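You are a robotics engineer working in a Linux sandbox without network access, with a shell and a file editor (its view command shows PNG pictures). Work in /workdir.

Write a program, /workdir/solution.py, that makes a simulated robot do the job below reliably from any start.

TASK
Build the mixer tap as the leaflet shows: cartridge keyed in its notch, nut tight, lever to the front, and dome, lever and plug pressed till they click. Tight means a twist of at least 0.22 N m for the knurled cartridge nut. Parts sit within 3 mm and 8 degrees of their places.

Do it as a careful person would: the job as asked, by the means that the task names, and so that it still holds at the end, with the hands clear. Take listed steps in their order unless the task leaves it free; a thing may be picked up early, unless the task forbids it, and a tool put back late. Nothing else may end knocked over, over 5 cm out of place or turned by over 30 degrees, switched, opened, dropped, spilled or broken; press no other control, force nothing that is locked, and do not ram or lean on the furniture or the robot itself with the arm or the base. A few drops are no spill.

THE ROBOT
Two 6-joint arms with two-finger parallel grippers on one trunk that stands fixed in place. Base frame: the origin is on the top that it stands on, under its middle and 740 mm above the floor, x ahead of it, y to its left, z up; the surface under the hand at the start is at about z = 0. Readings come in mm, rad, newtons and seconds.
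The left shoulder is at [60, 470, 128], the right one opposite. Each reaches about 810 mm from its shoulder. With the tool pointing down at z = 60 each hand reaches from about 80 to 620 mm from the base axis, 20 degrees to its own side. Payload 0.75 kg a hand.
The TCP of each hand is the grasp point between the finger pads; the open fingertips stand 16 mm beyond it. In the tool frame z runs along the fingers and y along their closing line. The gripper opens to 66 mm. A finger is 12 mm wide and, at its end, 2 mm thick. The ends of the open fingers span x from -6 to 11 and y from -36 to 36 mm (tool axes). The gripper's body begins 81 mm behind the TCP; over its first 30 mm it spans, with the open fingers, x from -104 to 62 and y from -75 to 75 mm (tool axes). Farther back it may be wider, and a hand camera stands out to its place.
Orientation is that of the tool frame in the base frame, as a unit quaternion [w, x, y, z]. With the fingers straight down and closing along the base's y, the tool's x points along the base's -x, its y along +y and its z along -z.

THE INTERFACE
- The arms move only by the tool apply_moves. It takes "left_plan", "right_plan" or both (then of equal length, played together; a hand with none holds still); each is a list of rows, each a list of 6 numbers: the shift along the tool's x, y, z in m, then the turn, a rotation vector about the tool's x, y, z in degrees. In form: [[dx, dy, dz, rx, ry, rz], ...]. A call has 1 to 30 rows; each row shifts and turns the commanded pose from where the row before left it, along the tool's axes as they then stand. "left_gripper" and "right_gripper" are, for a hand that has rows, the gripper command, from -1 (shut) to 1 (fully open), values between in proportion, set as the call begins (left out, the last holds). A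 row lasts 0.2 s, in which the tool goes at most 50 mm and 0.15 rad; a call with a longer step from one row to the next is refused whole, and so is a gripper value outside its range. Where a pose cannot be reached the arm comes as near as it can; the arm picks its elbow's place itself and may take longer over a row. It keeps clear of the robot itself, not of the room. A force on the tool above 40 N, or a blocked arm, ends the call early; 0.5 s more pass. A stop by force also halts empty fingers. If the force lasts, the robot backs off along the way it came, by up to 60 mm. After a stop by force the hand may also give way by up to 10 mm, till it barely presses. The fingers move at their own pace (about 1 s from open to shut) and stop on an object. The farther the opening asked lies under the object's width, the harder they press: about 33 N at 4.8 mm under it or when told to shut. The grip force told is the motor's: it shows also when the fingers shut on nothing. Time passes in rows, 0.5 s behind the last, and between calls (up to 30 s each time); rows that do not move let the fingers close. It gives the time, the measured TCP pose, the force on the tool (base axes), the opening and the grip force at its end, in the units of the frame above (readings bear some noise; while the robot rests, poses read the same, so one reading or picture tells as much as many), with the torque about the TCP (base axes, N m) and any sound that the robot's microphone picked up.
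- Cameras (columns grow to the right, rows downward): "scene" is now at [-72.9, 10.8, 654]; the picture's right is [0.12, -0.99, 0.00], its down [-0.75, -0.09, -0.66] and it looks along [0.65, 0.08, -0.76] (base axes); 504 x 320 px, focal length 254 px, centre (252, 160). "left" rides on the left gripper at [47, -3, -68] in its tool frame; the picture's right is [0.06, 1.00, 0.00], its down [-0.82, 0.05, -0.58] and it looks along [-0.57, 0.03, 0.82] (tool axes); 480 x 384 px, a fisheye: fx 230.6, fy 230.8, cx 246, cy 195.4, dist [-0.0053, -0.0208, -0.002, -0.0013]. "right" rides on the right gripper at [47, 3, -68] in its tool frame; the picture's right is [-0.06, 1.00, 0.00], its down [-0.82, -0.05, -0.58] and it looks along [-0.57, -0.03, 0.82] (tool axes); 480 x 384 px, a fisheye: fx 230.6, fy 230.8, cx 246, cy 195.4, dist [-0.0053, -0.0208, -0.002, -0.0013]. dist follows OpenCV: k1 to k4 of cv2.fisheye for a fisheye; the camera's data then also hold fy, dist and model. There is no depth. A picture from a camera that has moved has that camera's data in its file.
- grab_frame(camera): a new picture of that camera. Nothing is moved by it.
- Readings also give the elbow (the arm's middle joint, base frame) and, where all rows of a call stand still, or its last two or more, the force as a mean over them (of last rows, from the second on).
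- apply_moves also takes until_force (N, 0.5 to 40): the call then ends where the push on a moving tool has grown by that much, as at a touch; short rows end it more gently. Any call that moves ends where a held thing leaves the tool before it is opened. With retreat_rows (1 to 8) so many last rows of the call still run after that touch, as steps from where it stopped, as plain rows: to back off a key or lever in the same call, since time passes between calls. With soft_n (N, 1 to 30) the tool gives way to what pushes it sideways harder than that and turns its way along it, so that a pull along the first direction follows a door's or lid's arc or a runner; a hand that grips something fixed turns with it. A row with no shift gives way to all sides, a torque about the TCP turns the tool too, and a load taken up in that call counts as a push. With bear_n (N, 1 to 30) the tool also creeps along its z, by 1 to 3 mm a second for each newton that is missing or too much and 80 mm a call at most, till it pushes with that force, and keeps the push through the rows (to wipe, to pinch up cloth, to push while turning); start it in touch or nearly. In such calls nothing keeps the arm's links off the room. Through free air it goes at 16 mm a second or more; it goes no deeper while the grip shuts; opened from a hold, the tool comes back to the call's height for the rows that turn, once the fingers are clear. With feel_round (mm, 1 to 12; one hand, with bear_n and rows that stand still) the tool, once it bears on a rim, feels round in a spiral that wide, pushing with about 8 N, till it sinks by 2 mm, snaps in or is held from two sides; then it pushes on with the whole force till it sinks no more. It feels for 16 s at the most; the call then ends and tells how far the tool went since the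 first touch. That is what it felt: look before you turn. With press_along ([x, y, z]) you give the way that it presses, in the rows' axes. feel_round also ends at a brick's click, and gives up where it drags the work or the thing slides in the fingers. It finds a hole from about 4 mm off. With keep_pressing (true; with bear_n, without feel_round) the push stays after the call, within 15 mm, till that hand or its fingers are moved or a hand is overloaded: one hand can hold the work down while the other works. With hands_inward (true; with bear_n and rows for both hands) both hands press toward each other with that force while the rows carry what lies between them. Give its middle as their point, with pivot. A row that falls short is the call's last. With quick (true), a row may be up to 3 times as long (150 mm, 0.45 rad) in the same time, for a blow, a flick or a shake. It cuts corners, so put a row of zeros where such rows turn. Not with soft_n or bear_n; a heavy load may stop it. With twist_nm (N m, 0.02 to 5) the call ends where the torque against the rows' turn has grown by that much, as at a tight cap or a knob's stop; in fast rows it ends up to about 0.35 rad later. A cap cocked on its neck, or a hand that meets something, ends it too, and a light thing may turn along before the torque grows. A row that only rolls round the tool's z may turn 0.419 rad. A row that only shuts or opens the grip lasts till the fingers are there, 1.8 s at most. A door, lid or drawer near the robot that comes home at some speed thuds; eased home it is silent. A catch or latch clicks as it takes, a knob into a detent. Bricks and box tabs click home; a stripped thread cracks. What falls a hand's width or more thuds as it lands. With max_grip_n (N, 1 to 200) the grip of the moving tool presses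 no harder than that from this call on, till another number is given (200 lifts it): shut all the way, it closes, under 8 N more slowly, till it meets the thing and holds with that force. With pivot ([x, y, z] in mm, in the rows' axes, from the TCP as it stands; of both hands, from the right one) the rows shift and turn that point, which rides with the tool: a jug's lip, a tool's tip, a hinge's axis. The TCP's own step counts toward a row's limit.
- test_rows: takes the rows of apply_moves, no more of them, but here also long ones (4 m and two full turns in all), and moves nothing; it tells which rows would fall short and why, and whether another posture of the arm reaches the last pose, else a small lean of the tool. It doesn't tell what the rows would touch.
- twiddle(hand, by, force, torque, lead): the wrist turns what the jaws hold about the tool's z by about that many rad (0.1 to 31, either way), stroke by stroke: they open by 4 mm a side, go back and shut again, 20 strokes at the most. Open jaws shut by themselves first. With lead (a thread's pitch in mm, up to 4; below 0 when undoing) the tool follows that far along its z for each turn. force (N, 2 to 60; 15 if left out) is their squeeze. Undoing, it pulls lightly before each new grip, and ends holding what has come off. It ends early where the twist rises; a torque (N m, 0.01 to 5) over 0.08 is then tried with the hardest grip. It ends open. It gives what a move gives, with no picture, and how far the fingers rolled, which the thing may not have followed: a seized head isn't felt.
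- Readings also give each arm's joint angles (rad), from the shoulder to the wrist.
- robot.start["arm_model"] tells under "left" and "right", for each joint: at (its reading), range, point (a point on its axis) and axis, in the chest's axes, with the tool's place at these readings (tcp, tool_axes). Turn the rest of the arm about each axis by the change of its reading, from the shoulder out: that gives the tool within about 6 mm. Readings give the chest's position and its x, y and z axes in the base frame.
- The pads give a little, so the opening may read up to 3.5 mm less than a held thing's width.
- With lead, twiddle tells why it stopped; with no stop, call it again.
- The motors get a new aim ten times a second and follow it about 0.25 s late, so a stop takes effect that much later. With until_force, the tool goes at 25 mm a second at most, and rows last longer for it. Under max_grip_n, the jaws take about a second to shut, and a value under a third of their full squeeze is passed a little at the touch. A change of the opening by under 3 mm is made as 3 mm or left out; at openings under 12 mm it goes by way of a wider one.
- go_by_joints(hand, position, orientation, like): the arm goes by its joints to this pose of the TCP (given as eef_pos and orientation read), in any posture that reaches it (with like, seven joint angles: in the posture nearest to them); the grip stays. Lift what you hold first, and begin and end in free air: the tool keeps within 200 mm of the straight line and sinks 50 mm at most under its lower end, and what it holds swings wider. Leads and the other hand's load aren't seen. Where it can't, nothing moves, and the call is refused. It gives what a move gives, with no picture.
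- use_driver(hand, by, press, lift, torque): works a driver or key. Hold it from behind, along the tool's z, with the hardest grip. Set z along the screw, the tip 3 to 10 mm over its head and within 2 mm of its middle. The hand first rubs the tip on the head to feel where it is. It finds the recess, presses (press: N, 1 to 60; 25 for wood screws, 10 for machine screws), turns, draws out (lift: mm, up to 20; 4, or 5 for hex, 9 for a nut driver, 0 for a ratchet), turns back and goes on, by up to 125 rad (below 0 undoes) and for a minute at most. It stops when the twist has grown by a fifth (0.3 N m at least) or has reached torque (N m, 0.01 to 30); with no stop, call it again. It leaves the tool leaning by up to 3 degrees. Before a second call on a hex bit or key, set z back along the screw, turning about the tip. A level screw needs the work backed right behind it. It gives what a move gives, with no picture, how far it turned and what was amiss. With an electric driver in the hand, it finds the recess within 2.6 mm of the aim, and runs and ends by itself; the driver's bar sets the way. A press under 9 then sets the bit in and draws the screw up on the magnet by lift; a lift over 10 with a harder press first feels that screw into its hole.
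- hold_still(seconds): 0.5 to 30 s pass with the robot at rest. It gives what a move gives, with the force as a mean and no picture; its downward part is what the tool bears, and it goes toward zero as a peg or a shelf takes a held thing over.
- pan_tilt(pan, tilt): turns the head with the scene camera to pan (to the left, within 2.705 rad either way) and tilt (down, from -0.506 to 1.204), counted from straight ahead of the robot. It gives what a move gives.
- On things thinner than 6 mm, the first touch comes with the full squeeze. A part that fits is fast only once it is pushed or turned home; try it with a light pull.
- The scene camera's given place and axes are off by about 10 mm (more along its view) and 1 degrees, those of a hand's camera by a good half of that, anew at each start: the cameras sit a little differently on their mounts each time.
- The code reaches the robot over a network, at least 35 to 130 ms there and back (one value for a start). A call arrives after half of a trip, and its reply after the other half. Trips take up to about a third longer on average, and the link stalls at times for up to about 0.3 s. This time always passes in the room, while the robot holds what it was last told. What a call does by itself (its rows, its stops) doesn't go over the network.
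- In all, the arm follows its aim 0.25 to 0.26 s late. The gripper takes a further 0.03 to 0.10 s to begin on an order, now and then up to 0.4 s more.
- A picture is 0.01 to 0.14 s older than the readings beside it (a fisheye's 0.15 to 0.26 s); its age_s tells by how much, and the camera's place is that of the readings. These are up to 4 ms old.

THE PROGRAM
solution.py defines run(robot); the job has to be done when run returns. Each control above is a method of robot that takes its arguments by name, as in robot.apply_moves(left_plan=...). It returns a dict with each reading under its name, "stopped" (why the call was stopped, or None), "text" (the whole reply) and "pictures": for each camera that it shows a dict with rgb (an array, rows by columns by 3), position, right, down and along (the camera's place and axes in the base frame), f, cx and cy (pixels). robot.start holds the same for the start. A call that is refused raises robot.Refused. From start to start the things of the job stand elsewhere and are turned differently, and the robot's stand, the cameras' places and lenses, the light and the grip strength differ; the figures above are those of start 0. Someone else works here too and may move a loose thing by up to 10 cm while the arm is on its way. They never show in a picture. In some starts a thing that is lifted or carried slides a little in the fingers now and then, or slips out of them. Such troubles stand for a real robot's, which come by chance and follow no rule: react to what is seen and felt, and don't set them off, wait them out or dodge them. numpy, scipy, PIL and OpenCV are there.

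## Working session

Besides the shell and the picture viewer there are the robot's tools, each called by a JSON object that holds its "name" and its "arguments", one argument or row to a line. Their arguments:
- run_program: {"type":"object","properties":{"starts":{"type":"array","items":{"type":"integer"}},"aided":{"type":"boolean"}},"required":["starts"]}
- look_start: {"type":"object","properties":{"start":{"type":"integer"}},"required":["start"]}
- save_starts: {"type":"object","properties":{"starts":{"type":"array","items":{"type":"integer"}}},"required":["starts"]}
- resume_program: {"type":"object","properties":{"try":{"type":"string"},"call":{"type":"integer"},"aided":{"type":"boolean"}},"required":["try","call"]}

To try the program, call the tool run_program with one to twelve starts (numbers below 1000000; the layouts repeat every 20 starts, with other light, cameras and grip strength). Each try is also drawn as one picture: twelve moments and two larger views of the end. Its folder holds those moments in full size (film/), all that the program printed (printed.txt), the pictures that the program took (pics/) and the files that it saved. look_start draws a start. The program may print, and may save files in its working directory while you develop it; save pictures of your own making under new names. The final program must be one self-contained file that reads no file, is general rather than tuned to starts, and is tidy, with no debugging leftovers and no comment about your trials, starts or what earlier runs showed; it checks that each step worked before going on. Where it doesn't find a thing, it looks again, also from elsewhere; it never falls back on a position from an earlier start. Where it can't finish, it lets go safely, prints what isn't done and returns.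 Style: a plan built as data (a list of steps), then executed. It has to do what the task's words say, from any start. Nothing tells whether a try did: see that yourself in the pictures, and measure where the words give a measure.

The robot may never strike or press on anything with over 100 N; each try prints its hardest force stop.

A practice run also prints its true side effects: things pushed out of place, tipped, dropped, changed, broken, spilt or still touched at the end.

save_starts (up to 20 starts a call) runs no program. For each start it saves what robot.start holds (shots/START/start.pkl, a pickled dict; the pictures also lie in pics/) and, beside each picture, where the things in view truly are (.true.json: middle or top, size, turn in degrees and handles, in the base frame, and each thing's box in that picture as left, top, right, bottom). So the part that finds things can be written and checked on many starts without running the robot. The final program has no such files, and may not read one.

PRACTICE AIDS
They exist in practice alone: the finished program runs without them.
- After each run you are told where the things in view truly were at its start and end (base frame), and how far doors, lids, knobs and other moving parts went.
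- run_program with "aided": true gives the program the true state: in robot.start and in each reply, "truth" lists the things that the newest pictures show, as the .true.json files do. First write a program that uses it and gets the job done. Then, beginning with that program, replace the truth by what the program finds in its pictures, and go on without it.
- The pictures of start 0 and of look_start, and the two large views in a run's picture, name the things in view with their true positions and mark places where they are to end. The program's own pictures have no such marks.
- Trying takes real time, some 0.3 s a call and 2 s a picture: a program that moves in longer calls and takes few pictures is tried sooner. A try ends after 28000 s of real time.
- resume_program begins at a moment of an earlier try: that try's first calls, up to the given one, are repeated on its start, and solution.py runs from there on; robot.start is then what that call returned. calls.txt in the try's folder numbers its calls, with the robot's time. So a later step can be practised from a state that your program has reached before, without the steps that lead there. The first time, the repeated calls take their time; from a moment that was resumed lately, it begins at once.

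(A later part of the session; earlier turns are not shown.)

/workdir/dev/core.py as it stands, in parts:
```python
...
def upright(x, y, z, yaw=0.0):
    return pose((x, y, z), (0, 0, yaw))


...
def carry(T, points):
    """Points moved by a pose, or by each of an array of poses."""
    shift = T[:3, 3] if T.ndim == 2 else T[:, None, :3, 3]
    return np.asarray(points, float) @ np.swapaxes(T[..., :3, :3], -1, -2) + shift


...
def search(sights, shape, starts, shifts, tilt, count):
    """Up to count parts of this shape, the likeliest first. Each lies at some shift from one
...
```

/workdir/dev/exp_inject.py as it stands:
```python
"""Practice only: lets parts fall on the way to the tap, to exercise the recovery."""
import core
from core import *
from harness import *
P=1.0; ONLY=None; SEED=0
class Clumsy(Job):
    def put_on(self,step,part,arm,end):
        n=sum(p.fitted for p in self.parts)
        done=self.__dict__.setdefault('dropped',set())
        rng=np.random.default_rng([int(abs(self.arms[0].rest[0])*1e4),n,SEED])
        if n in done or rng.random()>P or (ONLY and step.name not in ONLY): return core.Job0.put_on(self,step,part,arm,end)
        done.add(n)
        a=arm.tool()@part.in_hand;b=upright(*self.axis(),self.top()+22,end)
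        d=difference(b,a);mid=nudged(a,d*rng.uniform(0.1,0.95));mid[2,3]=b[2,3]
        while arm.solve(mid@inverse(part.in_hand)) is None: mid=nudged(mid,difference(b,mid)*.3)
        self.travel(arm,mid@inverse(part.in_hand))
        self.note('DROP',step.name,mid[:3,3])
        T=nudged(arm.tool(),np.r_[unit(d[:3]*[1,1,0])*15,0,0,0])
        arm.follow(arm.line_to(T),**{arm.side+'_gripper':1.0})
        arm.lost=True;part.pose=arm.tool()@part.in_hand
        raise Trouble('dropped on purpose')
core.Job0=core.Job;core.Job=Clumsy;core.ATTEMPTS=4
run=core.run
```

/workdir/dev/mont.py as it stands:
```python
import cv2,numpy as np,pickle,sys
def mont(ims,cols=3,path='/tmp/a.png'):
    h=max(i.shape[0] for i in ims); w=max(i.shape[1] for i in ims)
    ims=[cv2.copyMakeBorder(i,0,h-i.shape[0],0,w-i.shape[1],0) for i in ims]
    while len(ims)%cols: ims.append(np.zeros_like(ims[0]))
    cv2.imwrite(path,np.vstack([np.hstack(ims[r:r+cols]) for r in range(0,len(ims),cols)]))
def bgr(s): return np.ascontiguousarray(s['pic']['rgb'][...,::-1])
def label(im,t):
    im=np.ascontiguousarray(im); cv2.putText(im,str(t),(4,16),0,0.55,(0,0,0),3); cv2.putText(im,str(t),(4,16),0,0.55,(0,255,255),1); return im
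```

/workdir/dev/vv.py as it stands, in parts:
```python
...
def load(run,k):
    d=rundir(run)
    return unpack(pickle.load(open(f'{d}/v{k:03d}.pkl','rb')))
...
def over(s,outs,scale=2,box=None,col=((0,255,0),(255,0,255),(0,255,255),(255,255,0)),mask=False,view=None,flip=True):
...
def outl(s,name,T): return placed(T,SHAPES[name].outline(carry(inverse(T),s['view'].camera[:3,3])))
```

```bash
cd /workdir; awk '/CHECKPOINT step7/{p=1} p' runs/045_start55/log.txt | grep -v "route" | cut -c1-190 | tr -s ' ' | head -120
```

```text
[650 1025s] CHECKPOINT step7 call 650
[650 1025s] plan lever right cost 10 room [15.63 10.67 13.03] side -165 end 180 hand yaw 104 lean 10
[654 1032s] look 172 spot lever (93, 0.77) [-0.35 0.47 0.13 0.05 0.05 -0.07]
[654 1032s] spot [145.7 -65.23 21.34] [ 1.72 0.22 -1.2 3.03 -0.97 2.58] 63 0.63 0.61 | ERR [-0.3 -0.1 1.1] tilt 10 dyaw -1
[654 1032s] key 3 | ERR [-0.3 -0.1 1.1] tilt 10 dyaw -1
[656 1034s] look 173 spot lever (81, 0.7) [-0.03 0.16 -0.06 -0.04 0. 0.02]
[656 1034s] spot [145.02 -63.86 21.08] [-0.68 1.37 -0.27 2.08 1.03 1.15] 71 0.7 0.68 | ERR [ 0.1 0.8 -0.6] tilt 10 dyaw -0
[659 1037s] look 174 spot lever (74, 0.67) [-0.13 0.05 0.05 -0.03 -0.01 -0.03]
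[659 1037s] spot [144.88 -63.91 21.15] [-0.14 -0.06 0.07 2.49 0.06 -0.31] 65 0.64 0.62 | ERR [-0.3 0.2 -2.3] tilt 10 dyaw -1
[660 1038s] at [ 0.26 -0.55 0.96 -0.07 -0.19 -0.05]
[661 1040s] shut 41.1 31.8 [-0.14 0.24 0.48 -0.29 -0.27 0.06]
[662 1040s] look 175 hold lever (27, 0.51) [-0.03 -0.02 0.01 -0. -0.01 -0.01]
[662 1040s] hold 41.1 [ 0.67 0.21 -1.04 1.37 2.64 0.03] 49 0.61 0.59 tilt 8.9 | ERR [ 0.9 -0.4 -1. ] tilt 9 dyaw 1
[664 1042s] look 176 hold lever (34, 0.58) [-0.13 -0.05 -0.02 -0.03 -0. 0. ]
[664 1042s] hold 41.1 [-0.56 -0.22 0.84 -0.3 -1.13 1.47] 58 0.72 0.7 tilt 1.3 | ERR [ 0.2 -0.2 -1.6] tilt 1 dyaw -0
[666 1043s] look 177 hold lever (40, 0.65) [-0.02 -0.03 -0.04 -0. 0.01 0.01]
[666 1043s] hold 41.1 [ 0.14 0.15 -0.18 -0.33 0.15 0.48] 59 0.73 0.7 tilt 1.1 | ERR [-0.9 -0.8 -1.7] tilt 2 dyaw -1
[668 1049s] look 178 hold lever (74, 0.9) [ 0.19 0.22 0.02 0.02 -0.08 -0.01]
[668 1049s] hold 41.1 [ 0.13 0.03 -0.03 0.43 0.04 0.23] 47 0.58 0.56 tilt 0.5 | ERR [0.1 1.9 0.3] tilt 1 dyaw -1
[668 1049s] axis cartridge [-0.44 0.89 92.36] 7 0.45
[671 1052s] look 179 hold lever (65, 0.9) [ 0.08 0.02 0.01 -0.02 -0.01 0.01]
[671 1052s] hold 41.1 [-0.29 -0.15 0.3 0.35 -0.35 -0.06] 52 0.64 0.61 tilt 0.7 | ERR [ 0.5 1.6 -0.4] tilt 1 dyaw -2
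[671 1052s] axis cartridge [-0.18 0.36 92.46] 3 0.69
[674 1055s] over [ 0.44 0.27 164.87] tilt 0.2 yaw 179.9 F [2.74 6.98 0.1 ] w 41.1
[675 1056s] down 158 (158.0) [ -0.74 0.29 160.43] tilt 0.2 yaw 179.9 F [1.44 6.29 0.9 ] w 41.1
[676 1057s] down 158 (156.3) [ -0.37 0.38 159.99] tilt 0.2 yaw 179.9 F [0.62 3.6 0.4 ] w 41.1
[677 1058s] down 155 (151.9) [ -0.02 0.72 155.03] tilt 0.4 yaw -179.8 F [0.83 5.5 2.5 ] w 41.1
[678 1058s] look 180 hold lever (63, 0.91) [ 0.12 0.09 -0. -0.01 -0.01 0. ]
[678 1058s] hold 41.1 [ 0.22 0.24 -0.2 -0.35 0.29 -0.05] 48 0.6 0.57 tilt 0.6 | ERR [-0.1 2.4 0.3] tilt 1 dyaw -2
[678 1058s] axis cartridge [ 0.05 0.82 92.56] 0 0.0
[679 1060s] down 151 (148.0) [ -0.64 0.37 151.43] tilt 0.5 yaw -179.8 F [2.34 6.29 2.2 ] w 41.1
[680 1061s] push 0 [ -0.83 0.14 149.37] tilt 0.1 yaw 179.9 F [-2. -5.15 -0.97] w 41.1
[681 1062s] push 4 [ -0.45 1. 148.72] tilt 0.5 yaw 179.9 F [ 0.75 4.34 17.77] w 41.1
[682 1064s] push 8 [ -0.46 0.69 148.66] tilt 0.4 yaw -179.9 F [-2.65 -5.39 11.49] w 41.1
[683 1065s] push 12 [ -0.56 0.68 148.2 ] tilt 0.3 yaw -179.9 F [-0.87 -0.42 17.76] w 40.8
[684 1067s] push 15 [ -1.6 0.01 139. ] tilt 0.9 yaw 179.9 F [ 1.04 4.54 20.7 ] w 38.1
[688 1071s] look 181 check lever (86, 0.71) [-0.05 -0.13 -0.09 0. -0.05 -0.02]
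[688 1071s] inspect lever [ -0.46 0.93 149.67] tilt 1.0 yaw -179.5 64 0.62 [0.6 0.56 0.19] | ERR [-0.8 11.5 0.1] tilt 0 dyaw -17
[690 1074s] look 182 press lever (93, 0.85) [-0.09 -0.1 0.04 -0.01 0.09 -0.01]
[690 1074s] axis cartridge [ 0.05 0.82 92.56] 0 0.0
[698 1084s] press 0 [ 0.93 0.16 154.27] [0.89 1.31 3.18] 24.1
[699 1085s] press 0 [ 0.31 0.53 151.01] [0.95 2.02 3.55] 24.1
[700 1086s] press 4 [ 0.52 1.53 147.82] [ 0.84 1.22 16.05] 24.1
[701 1088s] press 8 [ 0.46 1.45 147.73] [ 0.65 1.85 19.56] 24.1
[702 1089s] >> apply_moves {} None | heard: snap
[702 1089s] press 12 [ 0.01 1.1 146.68] [ 0.21 0.86 20.8 ] 24.1
[706 1093s] look 183 check lever (90, 0.93) [ 0.07 0.06 0.04 0.01 -0.02 0.01]
[706 1093s] inspect lever [ -0.23 0.76 148.4 ] tilt 0.7 yaw 177.5 69 0.56 [0.54 0.55 0.23] | ERR [-0.4 12.2 0. ] tilt 0 dyaw -20
[706 1093s] CHECKPOINT step8 call 706
[706 1093s] plan plug right cost 0 room [43.95 inf 8.72] side 35 end 30 hand yaw 36 lean 10
[710 1100s] look 184 spot plug (35, 0.93) [ 0.28 -0.54 0.27 0.04 -0.05 -0.01]
[710 1100s] spot [ 54.83 -225.7 14.75] [ 0.3 -0.92 -0.17 0.04 0.07 -0.09] 35 0.6 0.57 | ERR [-0.4 -0.4 2.7] tilt 0
[710 1100s] key 0 | ERR [-0.4 -0.4 2.7] tilt 0
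[712 1102s] look 185 spot plug (32, 0.92) [ 0.08 -0.2 0.12 0.02 -0.01 -0. ]
[712 1102s] spot [ 54.66 -225.72 14.17] [-0.17 -0.02 -0.58 -0.03 0.13 -0.4 ] 40 0.62 0.59 | ERR [-0.5 -0.4 2.2] tilt 0
[715 1104s] look 186 spot plug (31, 0.95) [-0.01 -0.13 0.02 -0. 0.01 0.01]
[715 1104s] spot [ 54.91 -225.59 13.35] [ 0.26 0.13 -0.82 0.05 0.11 -0.21] 38 0.58 0.55 | ERR [-0.3 -0.3 1.3] tilt 0
[715 1104s] at [-0.37 -0.28 -0.84 -0.22 0.17 0.01]
[716 1106s] shut 16.7 32.1 [-0.2 0.33 0.21 -0.07 0.07 -0.17]
[717 1106s] look 187 hold plug (19, 0.95) [ 0.01 -0.06 0.02 0. -0. 0. ]
[717 1106s] hold 16.7 [ 0.01 0.13 0.36 -0.26 0.33 0.08] 29 0.68 0.63 tilt 2.7 | ERR [-0.2 -0.2 1. ] tilt 0
[719 1107s] look 188 hold plug (19, 0.9) [-0.06 0.19 -0.06 -0. 0.02 0. ]
[719 1107s] hold 16.7 [-0.11 0.03 0.28 -0.71 -0.07 0.23] 32 0.75 0.7 tilt 0.9 | ERR [-0. -0.6 1.3] tilt 3
[721 1109s] look 189 hold plug (22, 0.94) [-0.04 0.1 -0.04 -0. 0.01 0.01]
[721 1109s] hold 16.7 [-0.03 0.07 -0.03 -0.51 0. 0.17] 33 0.79 0.74 tilt 0.8 | ERR [0.2 0.4 0.6] tilt 2
[723 1113s] look 190 hold plug (86, 0.88) [ 0.07 0.24 -0.18 0.01 0.04 0.03]
[723 1113s] hold 16.7 [ 0.14 0.06 -0.13 -0.42 0.5 0.14] 30 0.73 0.68 tilt 0.8 | ERR [ 1.3 -0.7 1.3] tilt 2
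[723 1113s] axis lever [ -0.19 0.57 147.85] 52 0.49
[726 1116s] look 191 hold plug (81, 0.9) [ 0.13 0.13 -0.03 0. -0. -0.01]
[726 1116s] hold 16.7 [-0.02 0.03 -0.15 -0.16 -0.49 0.06] 32 0.76 0.7 tilt 0.7 | ERR [ 1.1 -0.6 1. ] tilt 1
[726 1116s] axis lever [ -0.21 0.65 147.62] 46 0.47
[729 1119s] over [ 0.54 -0.24 178.02] tilt 0.3 yaw 29.7 F [-1.94 -6.39 -3.7 ] w 16.7
[730 1120s] down 172.5 (172.5) [ -0.81 0.92 175.7 ] tilt 0.2 yaw 29.8 F [0.82 3.4 3.5 ] w 16.7
[731 1121s] down 172.5 (170.4) [ 0.43 0.96 172.31] tilt 0.2 yaw 29.7 F [0.82 3.8 4.8 ] w 16.7
[732 1122s] down 170 (168.2) [ 0.13 0.42 171.6 ] tilt 0.2 yaw 29.7 F [1.9 0.69 8.3 ] w 16.7
[733 1122s] look 192 hold plug (76, 0.84) [ 0.11 0.03 0.05 -0.02 -0.02 0.01]
[733 1122s] hold 16.7 [ 0.19 -0.13 -0.25 0.24 0.32 -0.08] 28 0.66 0.62 tilt 0.6 | ERR [ 1.1 -0.1 1.9] tilt 1
[733 1122s] axis lever [ 0.03 1.04 147.87] 38 0.45
[734 1124s] down 168.5 (165.6) [ -0.17 -0.57 169.06] tilt 0.2 yaw 29.8 F [3.04 7.18 4.8 ] w 16.7
[735 1125s] push 0 [ -0.22 -0.32 168.88] tilt 0.3 yaw 29.8 F [-1.47 -2.23 9.49] w 16.7
[736 1127s] push 4 [ 0.01 -0.26 168.72] tilt 0.3 yaw 29.8 F [-2.25 -4.48 11.27] w 16.7
[737 1128s] push 8 [ -0.11 -0.04 168.69] tilt 0.3 yaw 29.8 F [-3.52 -8.51 13.65] w 16.7
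[738 1130s] push 12 [ -0.22 0.09 168.42] tilt 0.3 yaw 29.8 F [-0.63 -1.58 20.97] w 16.7
[739 1131s] >> apply_moves {} None | heard: snap
[739 1131s] push 15 [ -0.45 -0.4 167.11] tilt 0.3 yaw 29.8 F [-1.9 -5.11 20.75] w 16.7
[743 1135s] look 193 check plug (93, 0.9) [-0.09 -0.02 0.01 0. 0.03 -0.01]
[743 1135s] inspect plug [ -0.17 0.68 167.33] tilt 0.2 yaw 29.7 45 0.71 [0.68 0.67 0.14] | ERR [ 0.8 -0.3 1.3] tilt 0
[743 1135s] CHECKPOINT swivel call 743
[743 1135s] swivel spout right 15 165.2370959366254 270.0
[747 1143s] look 194 turn spout (103, 0.74) [-0.06 -0.18 -0.07 -0.07 -0.13 -0.08]
[747 1143s] turn spout 164.4 68 0.7 0.68 | ERR [0.3 0.3 1. ] tilt 1 dyaw -1
[753 1156s] swept [-2.91 -2.99 -0.95] 22.4 [-0.43 0.76 0.33 0.15 0.31 0.03]
[756 1159s] look 195 turn spout (116, 0.89) [-0.08 -0.12 -0.07 -0.04 0.13 0.07]
[756 1159s] turn spout -90.4 65 0.72 0.7 | ERR [0.7 0.4 1.1] tilt 1 dyaw 1
[756 1159s] swivel lever right 15 177.98652631892767 180.0
[759 1166s] look 196 turn lever (123, 0.67) [-0.37 -0.13 0.08 0.11 0.06 -0.04]
[759 1166s] turn lever 176.5 55 0.58 0.56 | ERR [-1.3 13.1 -0.4] tilt 0 dyaw -21
[764 1172s] swept [ 0.39 4.75 -0.54] 17.3 [-0.79 0.64 -3.41 -0.17 0.22 0.04]
[767 1175s] look 197 turn lever (113, 0.61) [-0.15 0.19 -0.01 0.01 0. 0. ]
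[767 1175s] turn lever 179.4 55 0.57 0.55 | ERR [-2.5 15.6 -0.3] tilt 0 dyaw -24
```

```bash
cd /workdir; awk '/CHECKPOINT step0/{p=1} /CHECKPOINT step1/{p=0} p' runs/045_start55/log.txt | grep -v "route\|survey\| found [a-z]* \[\|found white" | cut -c1-190 | tr -s ' ' | head -60
```

```text
[33 44s] CHECKPOINT step0 call 33
[33 44s] plan black ring left cost 2 room [8.86 inf 6.17] side -65 end -3 hand yaw -65 lean 15
[39 77s] look 13 spot black ring (88, 0.76) [-0.08 0.76 0.01 0.03 0.04 -0.02]
[39 77s] spot [-29.59 134.64 19.24] [ 0.44 -0.11 -0.22 0.37 0.09 0.26] 57 0.51 0.5 | ERR [ 0.3 -0.4 -0.8] tilt 0
[39 77s] key 0 | ERR [ 0.3 -0.4 -0.8] tilt 0
[41 79s] look 14 spot black ring (85, 0.77) [ 0.09 0.32 0.06 0.01 0.02 -0.03]
[41 79s] spot [-29.63 135.05 19.88] [-0.04 0.41 0.65 0.15 0.23 0.15] 58 0.53 0.52 | ERR [ 0.3 0. -0.1] tilt 0
[44 81s] look 15 spot black ring (81, 0.74) [ 0.06 0.27 0.08 -0.01 0.01 -0.02]
[44 81s] spot [-29.31 135.04 19.85] [ 0.32 -0.01 -0.03 -0.34 -0.02 -0.15] 39 0.38 0.37 | ERR [ 0.6 0. -0.1] tilt 0
[44 81s] TROUBLE black ring the black ring is no longer where it was
[78 128s] found black ring [-30.26 135.49 19.18] yaw -2 tilt 1.8 0.63
[88 163s] study black ring 3 [-30.06 135.13 25.71] tilt 1 [0.59 1.31 0.59 1.28 0.59 1.32 0.58 1.44 0.58 1.24] | ERR [-0.1 0.1 -0.3] tilt 0
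[88 163s] CHECKPOINT found1_9 call 88
[88 163s] plan black ring left cost 4 room [8.91 inf 6.85] side -95 end 27 hand yaw -98 lean 15
[92 173s] look 29 spot black ring (82, 0.87) [-0.07 0.16 0.06 0.02 -0.01 0.08]
[92 173s] spot [-30.05 135.04 19.4 ] [ 0. -0.23 -0.32 -0.15 -0.02 -0.04] 62 0.57 0.55 | ERR [-0.1 -0.1 -0.6] tilt 0
[92 173s] key 0 | ERR [-0.1 -0.1 -0.6] tilt 0
[94 175s] look 30 spot black ring (84, 0.9) [ 0.01 0.08 -0.05 0. 0.01 -0. ]
[94 175s] spot [-30.23 134.79 19.62] [-0.18 -0.24 0.22 -0.19 -0.01 -0.02] 56 0.51 0.5 | ERR [-0.2 -0.3 -0.4] tilt 0
[98 178s] look 31 spot black ring (80, 0.88) [ 0.02 0.14 -0.05 -0.02 0.02 -0.01]
[98 178s] spot [-30.4 134.76 19.82] [-0.16 -0.03 0.21 -0.25 0.15 0.11] 39 0.38 0.37 | ERR [-0.4 -0.3 -0.2] tilt 0
[98 178s] TROUBLE black ring the black ring is no longer where it was
[134 228s] found black ring [-30.08 135.54 19.48] yaw 0 tilt 1.8 0.63
[144 266s] study black ring 3 [-30.07 135.24 25.59] tilt 2 [0.55 1.67 0.55 1.62 0.55 1.62 0.55 1.58 0.55 1.65] | ERR [-0.1 0.2 -0.4] tilt 0
[144 266s] CHECKPOINT found2_9 call 144
[144 266s] plan black ring left cost 5 room [8.68 inf 5.86] side -35 end -33 hand yaw -32 lean 15
[148 275s] look 45 spot black ring (93, 0.74) [ 0.24 0.22 0.06 -0.04 -0.03 0.02]
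[148 275s] spot [-29.83 135.47 19.8 ] [0.23 0.05 0.21 0.03 0.36 0.63] 57 0.52 0.51 | ERR [ 0.2 0.3 -0.2] tilt 0
[148 275s] key 1 | ERR [ 0.2 0.3 -0.2] tilt 0
[150 277s] look 46 spot black ring (60, 0.68) [ 0.17 0.04 -0.01 0.01 0.07 -0.05]
[150 277s] spot [-29.51 135.36 20.35] [ 0.33 -0.11 0.55 -0.24 0.11 0.31] 51 0.46 0.45 | ERR [0.5 0.2 0.3] tilt 0
[154 280s] look 47 spot black ring (54, 0.68) [ 0.26 0.02 0.09 -0.01 0.02 0.01]
[154 280s] spot [-29.32 135.23 20.32] [ 0.18 -0.13 -0.02 -0.39 -0.08 0.06] 39 0.38 0.37 | ERR [0.7 0.1 0.3] tilt 0
[154 280s] TROUBLE black ring the black ring is no longer where it was
[188 326s] found black ring [-30.07 135.36 19.37] yaw -2 tilt 1.9 0.64
[198 363s] study black ring 3 [-29.92 135.36 25.64] tilt 1 [0.58 0.89 0.57 0.82 0.57 0.67 0.57 0.78 0.56 0.94] | ERR [ 0.1 0.4 -0.4] tilt 0
[198 363s] CHECKPOINT found3_9 call 198
[198 363s] plan black ring left cost 7 room [8.73 inf 6.28] side -135 end 67 hand yaw -135 lean 15
[202 375s] look 61 spot black ring (58, 0.82) [ 0.43 0.6 0.2 -0.08 -0.03 0.05]
[202 375s] spot [-30.47 134.65 18.94] [-0.52 -0.79 -0.7 0. -0.33 -0.28] 58 0.53 0.52 | ERR [-0.5 -0.4 -1.1] tilt 0
[202 375s] key 0 | ERR [-0.5 -0.4 -1.1] tilt 0
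[204 377s] look 62 spot black ring (41, 0.79) [ 0.16 0.16 -0.08 -0.01 0.04 0.01]
[204 377s] spot [-30.46 134.39 19.64] [ 0.01 -0.26 0.7 -0.19 -0.05 -0.06] 48 0.44 0.43 | ERR [-0.5 -0.7 -0.4] tilt 0
[208 381s] look 63 spot black ring (30, 0.79) [-0.1 0.04 0.04 0.01 -0.01 -0. ]
[208 381s] spot [-30.12 134.24 19.66] [ 0.33 -0.15 0.03 -0.2 0.24 0.18] 40 0.38 0.37 | ERR [-0.1 -0.8 -0.3] tilt 0
[208 381s] TROUBLE black ring the black ring is no longer where it was
[243 429s] found black ring [-29.97 135.41 19.77] yaw -4 tilt 1.7 0.64
[253 465s] study black ring 3 [-30. 135.15 25.64] tilt 1 [0.57 1.17 0.57 1.29 0.57 1.05 0.57 1.04 0.57 1.12] | ERR [-0. 0.2 -0.4] tilt 0
[253 465s] CHECKPOINT found4_9 call 253
[253 465s] plan black ring left cost 7 room [8.73 inf 6. ] side 5 end -73 hand yaw 5 lean 15
[257 473s] look 77 spot black ring (71, 0.63) [ 0.32 -0.01 -0.16 0.03 -0. 0. ]
[257 473s] spot [-29.67 135.06 19.27] [ 0.34 -0.21 -0.36 -0.19 0.26 0.35] 44 0.4 0.39 | ERR [ 0.4 -0. -0.7] tilt 0
[257 473s] key 0 | ERR [ 0.4 -0. -0.7] tilt 0
[259 475s] look 78 spot black ring (57, 0.64) [ 0.26 -0.21 0.06 0.05 -0.02 0.01]
[259 475s] spot [-28.26 134.96 18.67] [ 1.41 -0.1 -0.6 0.12 0.29 0.25] 46 0.43 0.42 | ERR [ 1.8 -0.2 -1.3] tilt 0
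[263 479s] look 79 spot black ring (46, 0.7) [ 0.02 -0.01 -0.16 0.01 0.01 0.02]
[263 479s] spot [-27.84 134.79 19.31] [ 0.42 -0.17 0.63 -0. -0.29 -0.3 ] 37 0.35 0.34 | ERR [ 2.2 -0.3 -0.7] tilt 0
[263 479s] TROUBLE black ring the black ring is no longer where it was
[297 524s] found black ring [-30.14 135.54 19.74] yaw -1 tilt 2.0 0.65
[307 560s] study black ring 3 [-30.07 135.11 25.63] tilt 1 [0.57 1.21 0.57 1.28 0.57 1.28 0.57 1.41 0.56 1.42] | ERR [-0.1 0.1 -0.4] tilt 0
```

```bash
cd /workdir; for s in 49 53; do echo == $s; grep -B9 -A3 "force on\|above 40\|40 N" runs/045_start$s/log.txt | grep -v route | cut -c1-170 | tr -s ' '; done; echo; awk '/CHECKPOINT step0/{p=1} /CHECKPOINT step1/{p=0} p' runs/045_start59/log.txt | grep -v "route\|survey\| found [a-z]* \[\|found white\| look " | cut -c1-170 | tr -s ' ' | head -70
```

```text
== 49
[225 290s] press 0 [ 0.58 0.33 112.43] [ 1.34 2.3 10.18] 13.6
[226 292s] press 0 [ -0.24 0.49 112.64] [ 6.01 -8.99 7.56] 13.9
[227 293s] press 4 [ -0.46 0.59 112.44] [ 0.15 2.58 14. ] 13.9
[228 295s] press 8 [ -0.01 0.37 110.02] [ 0.67 3.7 17.04] 13.6
[229 296s] press 12 [ 0.01 0.46 109.99] [ 5.53 -8.65 17.17] 13.9
[230 298s] press 15 [ 0.61 0.56 106.27] [ 0.51 3.84 24.75] 13.6
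[231 299s] press 18 [ 0.52 0.7 106.35] [ 5.87 -7.14 23.91] 13.6
[232 300s] press 21 [ 0.47 0.67 106.33] [ 5.47 -6.78 27.93] 13.6
[233 302s] press 24 [ 0.94 1.36 106.07] [ 1.54 0.92 30.7 ] 13.6
[234 303s] >> apply_moves {} stopped in row 4 (left hand): the force on the tool passed its limit at 40 N (the readings are from after the stop); the commanded pose is
[234 303s] press 27 [ 1.5 1.45 106.47] [ 2.51 0.91 40.23] 13.9
[238 306s] look 70 check cartridge (119, 0.9) [ 0.05 0.08 -0.02 -0.01 -0.02 0. ]
[238 306s] inspect cartridge [ 0.45 0.65 92.79] tilt 2.0 yaw -179.7 78 0.64 [0.62 0.6 0.22 0.22] | ERR [ 0.5 -0. 0.2] tilt 2 dyaw 0
== 53
[238 289s] press 0 [ -0.66 0.81 105.5 ] [ 3.47 -7.34 1.57] 13.9
[239 290s] press 0 [ -0.62 1.04 105.23] [-2.88 4.46 -1.43] 13.9
[240 291s] press 4 [ -0.39 0.92 105.15] [-2.67 5.21 5.88] 13.9
[241 293s] press 8 [ 1.42 1.07 104.24] [-0.38 2.66 10.56] 13.9
[242 294s] press 12 [ 2.29 -0.6 98.91] [ 1.9 -1.29 17.51] 13.9
[243 296s] press 15 [ 1.24 0.91 98.54] [ 4.9 -7.77 15.41] 13.9
[244 297s] press 18 [ 1.28 1.23 96.18] [-1.65 4.17 18.03] 13.9
[245 298s] press 21 [ 1.63 0.74 92.91] [ 0.92 -0.68 24.46] 13.9
[246 300s] press 24 [ 2.33 -0.62 92.1 ] [ 2.75 -3.78 32.52] 13.9
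[247 301s] >> apply_moves {} stopped in row 4 (left hand): the force on the tool passed its limit at 40 N (the readings are from after the stop); the commanded pose is
[247 301s] press 27 [ 2.27 -0.93 92.63] [ 1.53 -2.82 37.77] 13.9
[251 305s] look 72 check cartridge (106, 0.84) [ 0.18 -0.03 -0.07 0.01 -0.02 0.02]
[251 305s] inspect cartridge [-0.38 -0.14 93.6 ] tilt 0.8 yaw 179.5 78 0.63 [0.62 0.61 0.28 0.3 ] | ERR [-0.5 0.4 2.1] tilt 0 dyaw -1

[32 41s] CHECKPOINT step0 call 32
[32 41s] plan black ring left cost 2 room [8.96 inf 6.81] side -65 end 0 hand yaw -65 lean 15
[38 74s] spot [-29.66 135.19 19.83] [ 0.38 -0.01 0.1 0.39 0.18 0.06] 68 0.61 0.6 | ERR [ 0.4 0.1 -0.2] tilt 0
[38 74s] key 0 | ERR [ 0.4 0.1 -0.2] tilt 0
[40 76s] spot [-29.74 135.41 20.38] [-0.08 0.23 0.55 -0.15 -0.07 -0.02] 68 0.61 0.6 | ERR [0.3 0.3 0.4] tilt 0
[43 78s] spot [-29.58 135.39 20.39] [ 0.16 -0.02 0.01 -0.38 -0.12 -0.02] 52 0.49 0.47 | ERR [0.4 0.3 0.4] tilt 0
[43 78s] at [ 0.15 0.09 -0.47 -0.26 -0.19 0.27]
[44 80s] shut 55.4 29.7 [ 0.2 -0.25 0.28 -0.39 -0.08 -0.1 ]
[45 80s] hold 55.4 [-1.1 1.05 1.47 0.84 -1.47 -0.38] 49 0.51 0.5 tilt 1.2 | ERR [ 1.1 -0. -0.7] tilt 0
[47 81s] hold 55.4 [ 0.57 -0.35 -1.14 -0.34 0.21 0.14] 46 0.48 0.47 tilt 0.6 | ERR [0.8 0.4 0.6] tilt 1
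[49 83s] hold 55.4 [-0.11 -0.06 0.04 -0.37 0.21 0.16] 55 0.57 0.55 tilt 0.7 | ERR [ 1.4 -0.1 0. ] tilt 1
[51 86s] hold 55.4 [ 0.28 0.08 -0.28 0.11 0.6 -0.05] 64 0.67 0.65 tilt 0.9 | ERR [0.7 0.2 0.4] tilt 1
[51 86s] axis body [ 0.47 -0.31 24.81] 58 0.63
[54 89s] hold 55.4 [-0.12 0.03 0.16 0.1 -0.17 -0.04] 63 0.65 0.63 tilt 0.3 | ERR [ 0.9 -0.8 0.5] tilt 0
[54 89s] axis body [ 0.34 0.11 24.26] 39 0.42
[55 90s] over [ -0.02 0.42 126.37] tilt 0.1 yaw 0.2 F [0.1 0. 1.7] w 55.4
[56 91s] down 119 (119.0) [ -0.12 -0.51 118.06] tilt 0.2 yaw 0.2 F [ 0.21 -0.3 1.4 ] w 55.4
[57 92s] down 112 (112.6) [ 0.38 -0.55 112.24] tilt 0.1 yaw 0.1 F [ 0.63 -1.49 2.1 ] w 55.4
[58 92s] hold 55.4 [ 0.12 0.13 0.38 -0.18 0.18 0.07] 49 0.61 0.58 tilt 0.3 | ERR [ 0.9 -0.6 0.7] tilt 0
[58 92s] axis body [ 0.2 -0.37 25.09] 75 0.6
[59 93s] down 98 (98.4) [-0.08 0.27 98.29] tilt 0.2 yaw -0.0 F [ 0.71 -0.69 2.2 ] w 55.4
[60 95s] down 70 (70.2) [ 0.02 0.13 70.1 ] tilt 0.1 yaw 0.2 F [ 0.21 -0.4 2.2 ] w 55.4
[61 96s] down 48 (48.1) [-0.18 -0.29 47.35] tilt 0.1 yaw 0.2 F [ 1.14 -2.08 3.1 ] w 54.3
[64 99s] inspect black ring [ 0.12 0.74 28.56] tilt 0.9 yaw 0.2 21 0.34 [0.29 0.32 0.19 0.24 0.23 0.23 0.2 0.32 0.32 0.18] | ERR [0.1 0.8 4.6] tilt 0
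[72 113s] inspect black ring [-0.14 0.02 23.79] tilt 0.7 yaw 0.1 87 0.43 [0.43 0.38 0.24 0.16 0.25 0.19 0.18 0.23 0.23 0.17] | ERR [-0.2 0. -0.2] tilt 0
[72 113s] TROUBLE black ring the black ring is not on the tap
[105 158s] inspect black ring [-0.07 0.21 24.59] tilt 0.4 yaw 0.0 256 0.57 [0.56 0.56 0.29 0.22 0.24 0.24 0.21 0.22 0.21 0.17] | ERR [-0.1 0.2 0.6] tilt 0
[114 195s] study black ring 3 [ 0.06 0.08 29.66] tilt 1 [ 0.41 0.65 0.4 2.44 0.39 1.48 0.18 14.41 0.12 13.58] | ERR [ 0.1 0.1 -0.3] tilt 0
[120 213s] study black ring 3 [ 1.83 -2.13 98.93] tilt 49 [ 0.16 50.2 0.16 44.17 0.15 48.94 0.14 44.67 0.14 52.9 ] | ERR [ 1.8 -2.1 68.9] tilt 0
[152 264s] lead [-25. 0. 47.25] 0.14 (0.52, array([-2.7 , -2.51, 39.53]), 20)
[161 283s] study black ring 3 [-0.12 0.17 30.07] tilt 2 [0.41 1.85 0.41 1.79 0.41 1.51 0.4 1.61 0.4 1.66] | ERR [-0.1 0.2 0.1] tilt 0
[161 283s] lead [-25. -28.5 47.25] 0.129 (0.41, array([-11.2 , -11.92, 56.05]), 21)
[161 283s] lead [-25. 28.5 47.25] 0.114 (0.41, array([-11.2 , -11.92, 56.05]), 21)
[161 283s] lead [ 3.5 -28.5 47.25] 0.113 (0.48, array([-2.6 , -2.07, 37.76]), 18)
[161 283s] lead [ 32. -28.5 47.25] 0.104 (0.41, array([-11.2 , -11.92, 56.05]), 21)
[161 283s] lead [ 3.5 -57. 47.25] 0.102 (0.41, array([-11.2 , -11.92, 56.05]), 21)
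[161 283s] lead [32. 0. 47.25] 0.099 (0.41, array([-11.2 , -11.92, 56.05]), 21)
[161 283s] lead [-53.5 0. 47.25] 0.096 (0.41, array([-11.2 , -11.92, 56.05]), 21)
[161 283s] lead [ 3.5 28.5 47.25] 0.095 (0.41, array([-11.2 , -11.92, 56.05]), 21)
[161 283s] lead [32. 28.5 47.25] 0.094 (0.41, array([-11.2 , -11.92, 56.05]), 21)
[161 283s] lead [ 32. -57. 47.25] 0.092 (0.41, array([-11.2 , -11.92, 56.05]), 21)
[161 283s] lead [ 3.5 57. 47.25] 0.09 (0.41, array([-11.2 , -11.92, 56.05]), 21)
[161 283s] lead [-25. -57. 47.25] 0.088 (0.41, array([-11.2 , -11.92, 56.05]), 21)
[171 320s] study black ring 3 [-0.13 0.56 30.08] tilt 3 [0.61 3.15 0.61 3.11 0.6 3.17 0.6 2.31 0.59 0.9 ] | ERR [-0.1 0.6 0.1] tilt 0
[171 320s] CHECKPOINT found1_9 call 171
```

```bash
cd /workdir; cat dev/vv.py dev/off.py; grep "look.*\(check\|survey\)" runs/045_start59/log.txt | sed -n '11,15p' | cut -c1-80
```

```text
from core import *
from mont import *
import glob,os
np.set_printoptions(precision=2,suppress=True,linewidth=200)
def rundir(run): return f'/workdir/runs/{run}' if os.path.isdir(f'/workdir/runs/{run}') else glob.glob(f'/workdir/runs/{run}*')[0]
def unpack(s):
    if 'small' in s:
        v=s['view']=View(s['pic']);m=s['small'];v.camera,v.white,v.registered=m['camera'],m['white'],m['registered']
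        v.clear=np.unpackbits(m['clear']).reshape(v.clear.shape).astype(np.float32)
    return s
def load(run,k):
    d=rundir(run)
    return unpack(pickle.load(open(f'{d}/v{k:03d}.pkl','rb')))
def loadall(run):
    d=rundir(run)
    return {int(f[-7:-4]):unpack(pickle.load(open(f,'rb'))) for f in sorted(glob.glob(d+'/v*.pkl'))}
def img(s): return np.ascontiguousarray(s['pic']['rgb'][...,::-1])
def samp(s,P):
    u=s['view'].seen(P).astype(np.float32); return cv2.remap(img(s),u[...,0],u[...,1],cv2.INTER_CUBIC)
def plane(s,o,e,f,s0,s1,z0,z1,sc=6):
    a,z=np.meshgrid(np.arange(s0,s1,1/sc),np.arange(z1,z0,-1/sc))
    im=samp(s,np.array(o)+a[...,None]*np.array(e)+z[...,None]*np.array(f))
    for zz in range(int(np.ceil(z0/5))*5,int(z1),5):
        y=int((z1-zz)*sc);cv2.line(im,(0,y),(8 if zz%10 else 16,y),(0,255,0));cv2.line(im,(im.shape[1]-8,y),(im.shape[1],y),(0,255,0))
        if zz%10==0:cv2.putText(im,str(zz),(0,y-2),0,.4,(0,0,255))
    for ss in range(int(np.ceil(s0/5))*5,int(s1),5):
        x=int((ss-s0)*sc);cv2.line(im,(x,0),(x,6 if ss%10 else 12),(0,255,0))
        if ss%10==0:cv2.putText(im,str(ss),(x-8,24),0,.35,(0,0,255))
    return im
def side(s,xy,z0,z1,r,sc=6):
    p=s['view'].camera[:3,3];d=unit(np.array([xy[0]-p[0],xy[1]-p[1],0]))
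    return plane(s,[*xy,0],[d[1],-d[0],0],UP,-r,r,z0,z1,sc)
def top(s,xy,z,r,sc=6,ry=None): return plane(s,[*xy,z],[0,-1,0],[1,0,0],-(ry or r),ry or r,-r,r,sc)
def over(s,outs,scale=2,box=None,col=((0,255,0),(255,0,255),(0,255,255),(255,255,0)),mask=False,view=None,flip=True):
    v=view or s['view'];im=img(s)
    if mask is not False:
        m=v.clear if mask is True else mask
        im=im.copy();im[...,0]=np.where(m>0,im[...,0],im[...,0]//2+100)
    im=cv2.resize(im,None,fx=scale,fy=scale,interpolation=cv2.INTER_CUBIC)
    for o,c in zip(outs,col*9):
        for u in (v.seen(o[:,:3])+.5)*scale-.5:
            if np.abs(u).max()<5000: cv2.circle(im,tuple((u*16).astype(int)),14,c,-1,cv2.LINE_AA,4)
    if box is not None:
        if len(box)==2: u=v.seen(np.array(box[0],float)).astype(int);box=[u[0]-box[1],u[1]-box[1],u[0]+box[1],u[1]+box[1]]
        im=im[max(0,box[1])*scale:max(1,box[3])*scale,max(0,box[0])*scale:max(1,box[2])*scale]
    return np.ascontiguousarray(im[::-1,::-1]) if flip else im
def outl(s,name,T): return placed(T,SHAPES[name].outline(carry(inverse(T),s['view'].camera[:3,3])))
"""offline planning on checkpoints"""
import sys; sys.path.insert(0,'/workdir/dev')
from vv import *
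import exp_inject, time, core
class R:
    def log(s,*a): print(*a)
    def true(s,*a): return ''
def job(path):
    j,n,y0=pickle.load(open('/workdir/runs/'+path,'rb'));j.robot=R();j.failed_holds=[];return j
class Stop(Exception): pass
def ap(self,*a): raise Stop
core.Job0.approach=ap
[64 99s] look 22 check black ring (85, 0.7) [-0.03 -0.21 -0.07  0.04 -0.01  0.04
[67 105s] look 23 survey (99, 0.88) [ 0.28  0.09 -0.01 -0.17 -0.03 -0.1 ]
[69 108s] look 24 survey (80, 0.72) [-0.06 -0.04  0.11  0.12  0.03  0.01]
[72 113s] look 25 survey (94, 0.62) [-0.34  0.01 -0.2  -0.11  0.07  0.06]
[81 127s] look 26 survey (155, 0.91) [-2.54  2.44 -1.1  -0.43 -0.89 -0.09]
```

```bash
cd /workdir/dev; cat > /tmp/v.py <<'EOF'
import sys; sys.path.insert(0,'/workdir/dev')
from vv import *
ims=[]
for run,k,T in (('045_start55',15,upright(-30,135,20)),('045_start59',23,upright(0,0,24)),('045_start59',24,upright(0,0,24))):
    s=load(run,k); c=carry(T,[0,0,6])
    for o in ([],[outl(s,'black ring',T)]):
        im=over(s,o,scale=3,box=(c,85))
        ims.append(np.uint8(255*(im/255)**0.6))
h=max(i.shape[0] for i in ims);w=max(i.shape[1] for i in ims)
ims=[np.pad(i,((0,h-i.shape[0]),(0,w-i.shape[1]),(0,0))) for i in ims]
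cv2.imwrite('/tmp/a.png',np.vstack([np.hstack(ims[0::2]),np.hstack(ims[1::2])]))
EOF
python /tmp/v.py
```

```text
(no output)
```

View /tmp/a.png

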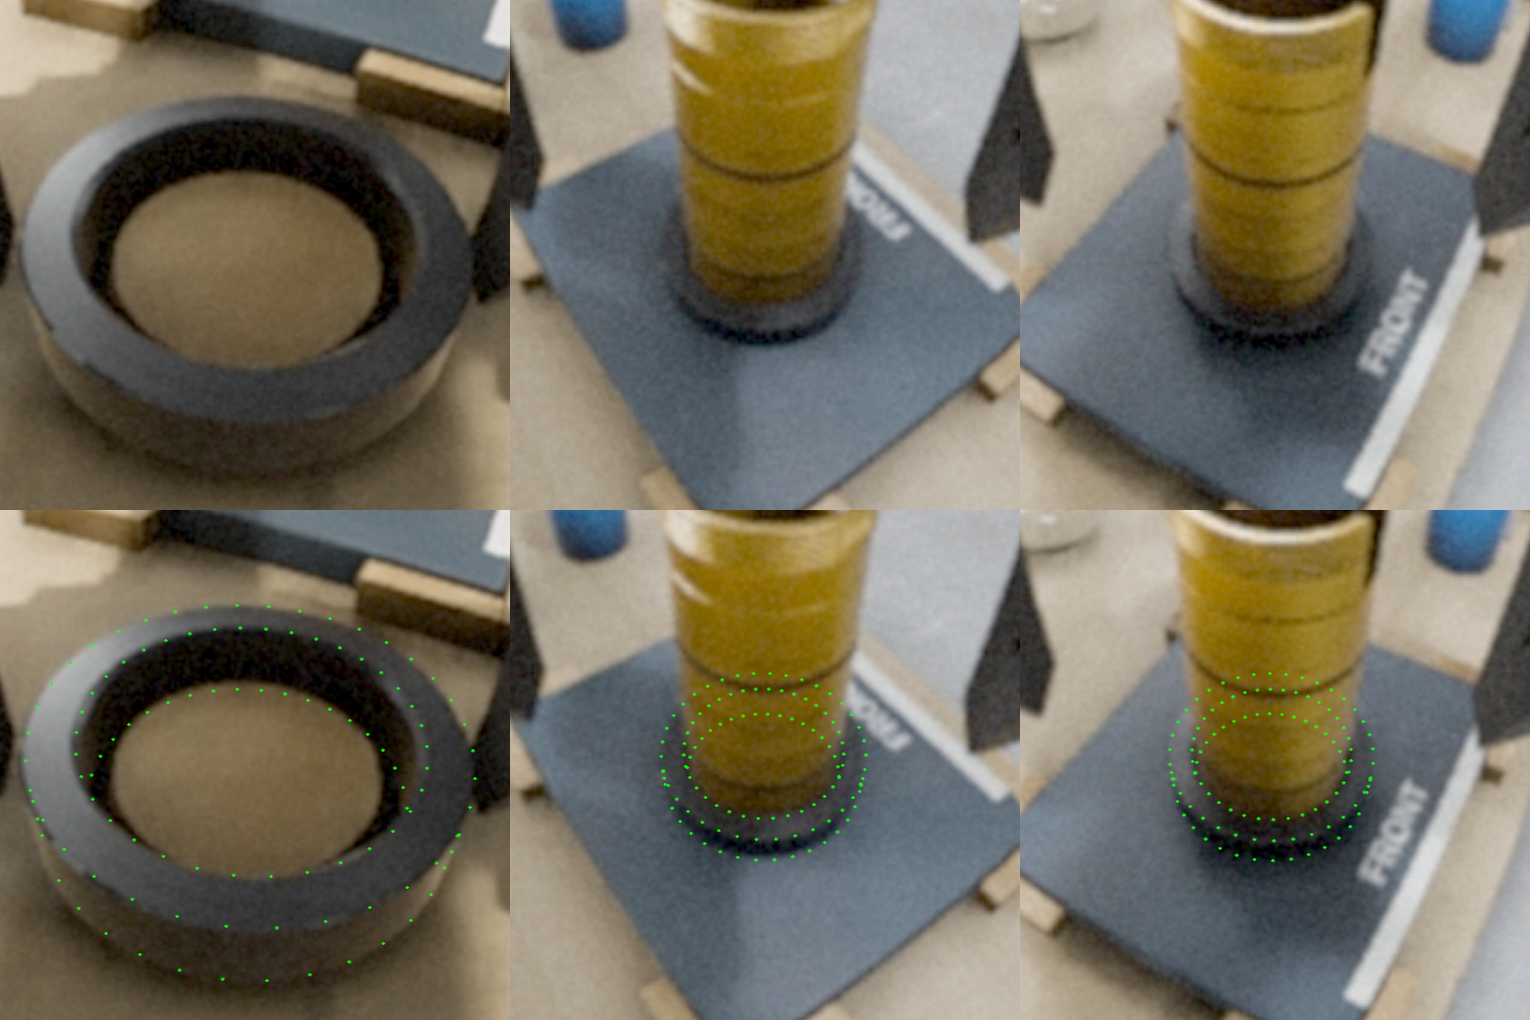

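```bash
cd /workdir; cat > dev/margins.py <<'EOF'
import sys,glob,re,collections,numpy as np
np.set_printoptions(precision=2,suppress=True,linewidth=200)
D=collections.defaultdict(list)
num=r'-?\d+\.?\d*'
for pat in sys.argv[1:]:
  for f in sorted(glob.glob(f'/workdir/runs/{pat}*/log.txt')):
    name=None;run=f.split('/')[-2]
    for l in open(f):
        m=re.search(r'look \d+ (spot|hold|check|turn) ([a-z ]+?) (\(|False)',l)
        if m: name=m.group(2)
        e=re.search(r'ERR \[([^\]]*)\]',l);err=np.linalg.norm([float(x) for x in e.group(1).split()]) if e else None
        b=l.split('|')[0].split()
        if len(b)<3: continue
        if b[2]=='spot' and err is not None: D['spot',name,err<4].append((float(b[-1]),run,b[0]))
        if b[2]=='hold' and err is not None: D['hold',name,err<5].append((float(b[-3]),run,b[0]))
        if b[2]=='inspect' and err is not None:
            n=re.search(r'inspect ([a-z ]+?) \[',l).group(1);ms=[float(x) for x in re.findall(r'\[([^\]]*)\] *$',l.split('|')[0])[0].split()]
            D['inspect',n,err<3.5].append((max(ms),run,b[0]))
        if b[2]=='found':
            n=re.search(r'found ([a-z ]+?) \[',l).group(1);D['found',n,True].append((float(b[-1]),run,b[0]))
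for k in sorted(D):
    v=sorted(D[k]);m=np.array([x[0] for x in v])
    print(*k,len(v),np.percentile(m,[0,2,10,50,100]),v[0][1:] if k[2] else v[-1][1:])
EOF
python dev/margins.py 03[3-9] 04
```

```text
found black ring True 56 [0.45 0.46 0.61 0.66 0.74] ('034_start5', '[199')
found cartridge True 95 [0.62 0.62 0.65 0.67 0.76] ('039_start33', '[32')
found dome True 116 [0.5  0.54 0.57 0.63 0.72] ('045_start57', '[34')
found lever True 123 [0.47 0.54 0.58 0.62 0.71] ('038_start13', '[642')
found nut True 105 [0.59 0.65 0.72 0.76 0.82] ('038_start13', '[318')
found plug True 138 [0.48 0.49 0.51 0.61 0.7 ] ('034_start5', '[867')
found spout True 71 [0.48 0.53 0.57 0.62 0.69] ('033_start3', '[34')
found white ring True 161 [0.63 0.66 0.7  0.74 0.79] ('037_start12', '[187')
hold black ring False 8 [0.35 0.35 0.36 0.51 0.59] ('036_start6', '[173')
hold black ring True 243 [0.32 0.4  0.45 0.56 0.71] ('045_start58', '[46')
hold cartridge False 2 [0.49 0.49 0.49 0.5  0.51] ('036_start6', '[128')
hold cartridge True 273 [0.36 0.42 0.47 0.53 0.76] ('039_start18', '[299')
hold dome True 257 [0.5  0.53 0.59 0.66 0.8 ] ('045_start57', '[326')
hold lever False 3 [0.43 0.44 0.46 0.57 0.66] ('038_start15', '[534')
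hold lever True 242 [0.44 0.47 0.51 0.57 0.76] ('041_start42', '[404')
hold nut False 3 [0.54 0.54 0.54 0.55 0.57] ('033_start3', '[103')
hold nut True 258 [0.51 0.54 0.57 0.62 0.81] ('041_start50', '[443')
hold plug False 1 [0.37 0.37 0.37 0.37 0.37] ('038_start14', '[761')
hold plug True 234 [0.48 0.51 0.57 0.65 0.77] ('037_start1', '[806')
hold spout False 28 [0.53 0.54 0.55 0.61 0.69] ('037_start1', '[258')
hold spout True 345 [0.48 0.51 0.54 0.6  0.72] ('039_start18', '[189')
hold white ring False 14 [0.4  0.41 0.46 0.57 0.66] ('036_start6', '[190')
hold white ring True 450 [0.42 0.46 0.51 0.6  0.72] ('045_start58', '[100')
inspect black ring False 19 [0.22 0.22 0.27 0.29 0.63] ('040_start36', '[215')
inspect black ring True 48 [0.29 0.3  0.36 0.47 0.64] ('038_start10', '[68')
inspect cartridge False 4 [0.25 0.25 0.26 0.29 0.52] ('041_start46', '[242')
inspect cartridge True 65 [0.46 0.49 0.52 0.57 0.66] ('041_start44', '[198')
inspect dome False 2 [0.4  0.4  0.4  0.41 0.42] ('038_start10', '[449')
inspect dome True 49 [0.57 0.6  0.63 0.68 0.8 ] ('045_start56', '[365')
inspect lever False 7 [0.19 0.19 0.2  0.26 0.6 ] ('045_start55', '[688')
inspect lever True 35 [0.48 0.5  0.57 0.62 0.73] ('045_start57', '[382')
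inspect nut False 11 [0.08 0.08 0.1  0.64 0.68] ('041_start48', '[641')
inspect nut True 65 [0.54 0.56 0.58 0.66 0.74] ('045_start55', '[541')
inspect plug False 3 [0.27 0.27 0.27 0.29 0.34] ('038_start13', '[938')
inspect plug True 34 [0.43 0.58 0.68 0.76 0.8 ] ('039_start33', '[618')
inspect spout False 98 [0.31 0.32 0.32 0.35 0.71] ('038_start15', '[134')
inspect spout True 23 [0.54 0.55 0.58 0.65 0.73] ('045_start59', '[270')
inspect white ring False 45 [0.46 0.5  0.6  0.74 0.86] ('041_start50', '[176')
inspect white ring True 51 [0.38 0.49 0.54 0.62 0.84] ('045_start58', '[184')
spot black ring False 7 [0.2  0.2  0.2  0.3  0.48] ('039_start36', '[728')
spot black ring True 168 [0.29 0.36 0.4  0.49 0.64] ('039_start36', '[454')
spot cartridge False 8 [0.13 0.13 0.15 0.38 0.63] ('037_start1', '[511')
spot cartridge True 143 [0.27 0.39 0.48 0.56 0.74] ('033_start0', '[112')
spot dome False 3 [0.14 0.14 0.14 0.15 0.17] ('033_start2', '[74')
spot dome True 141 [0.56 0.59 0.62 0.69 0.82] ('045_start57', '[315')
spot lever False 3 [0.18 0.19 0.24 0.47 0.56] ('038_start15', '[530')
spot lever True 145 [0.42 0.5  0.55 0.63 0.74] ('038_start13', '[694')
spot nut False 2 [0.03 0.04 0.09 0.33 0.62] ('041_start50', '[388')
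spot nut True 143 [0.51 0.57 0.61 0.65 0.75] ('036_start6', '[99')
spot plug False 7 [0.06 0.06 0.07 0.39 0.74] ('039_start18', '[549')
spot plug True 130 [0.38 0.51 0.57 0.65 0.77] ('038_start14', '[754')
spot spout False 3 [0.6  0.6  0.62 0.68 0.75] ('037_start1', '[247')
spot spout True 159 [0.48 0.52 0.56 0.62 0.88] ('041_start46', '[131')
spot white ring False 4 [0.23 0.25 0.33 0.61 0.69] ('040_start36', '[231')
spot white ring True 239 [0.36 0.49 0.55 0.62 0.72] ('036_start1', '[183')
```

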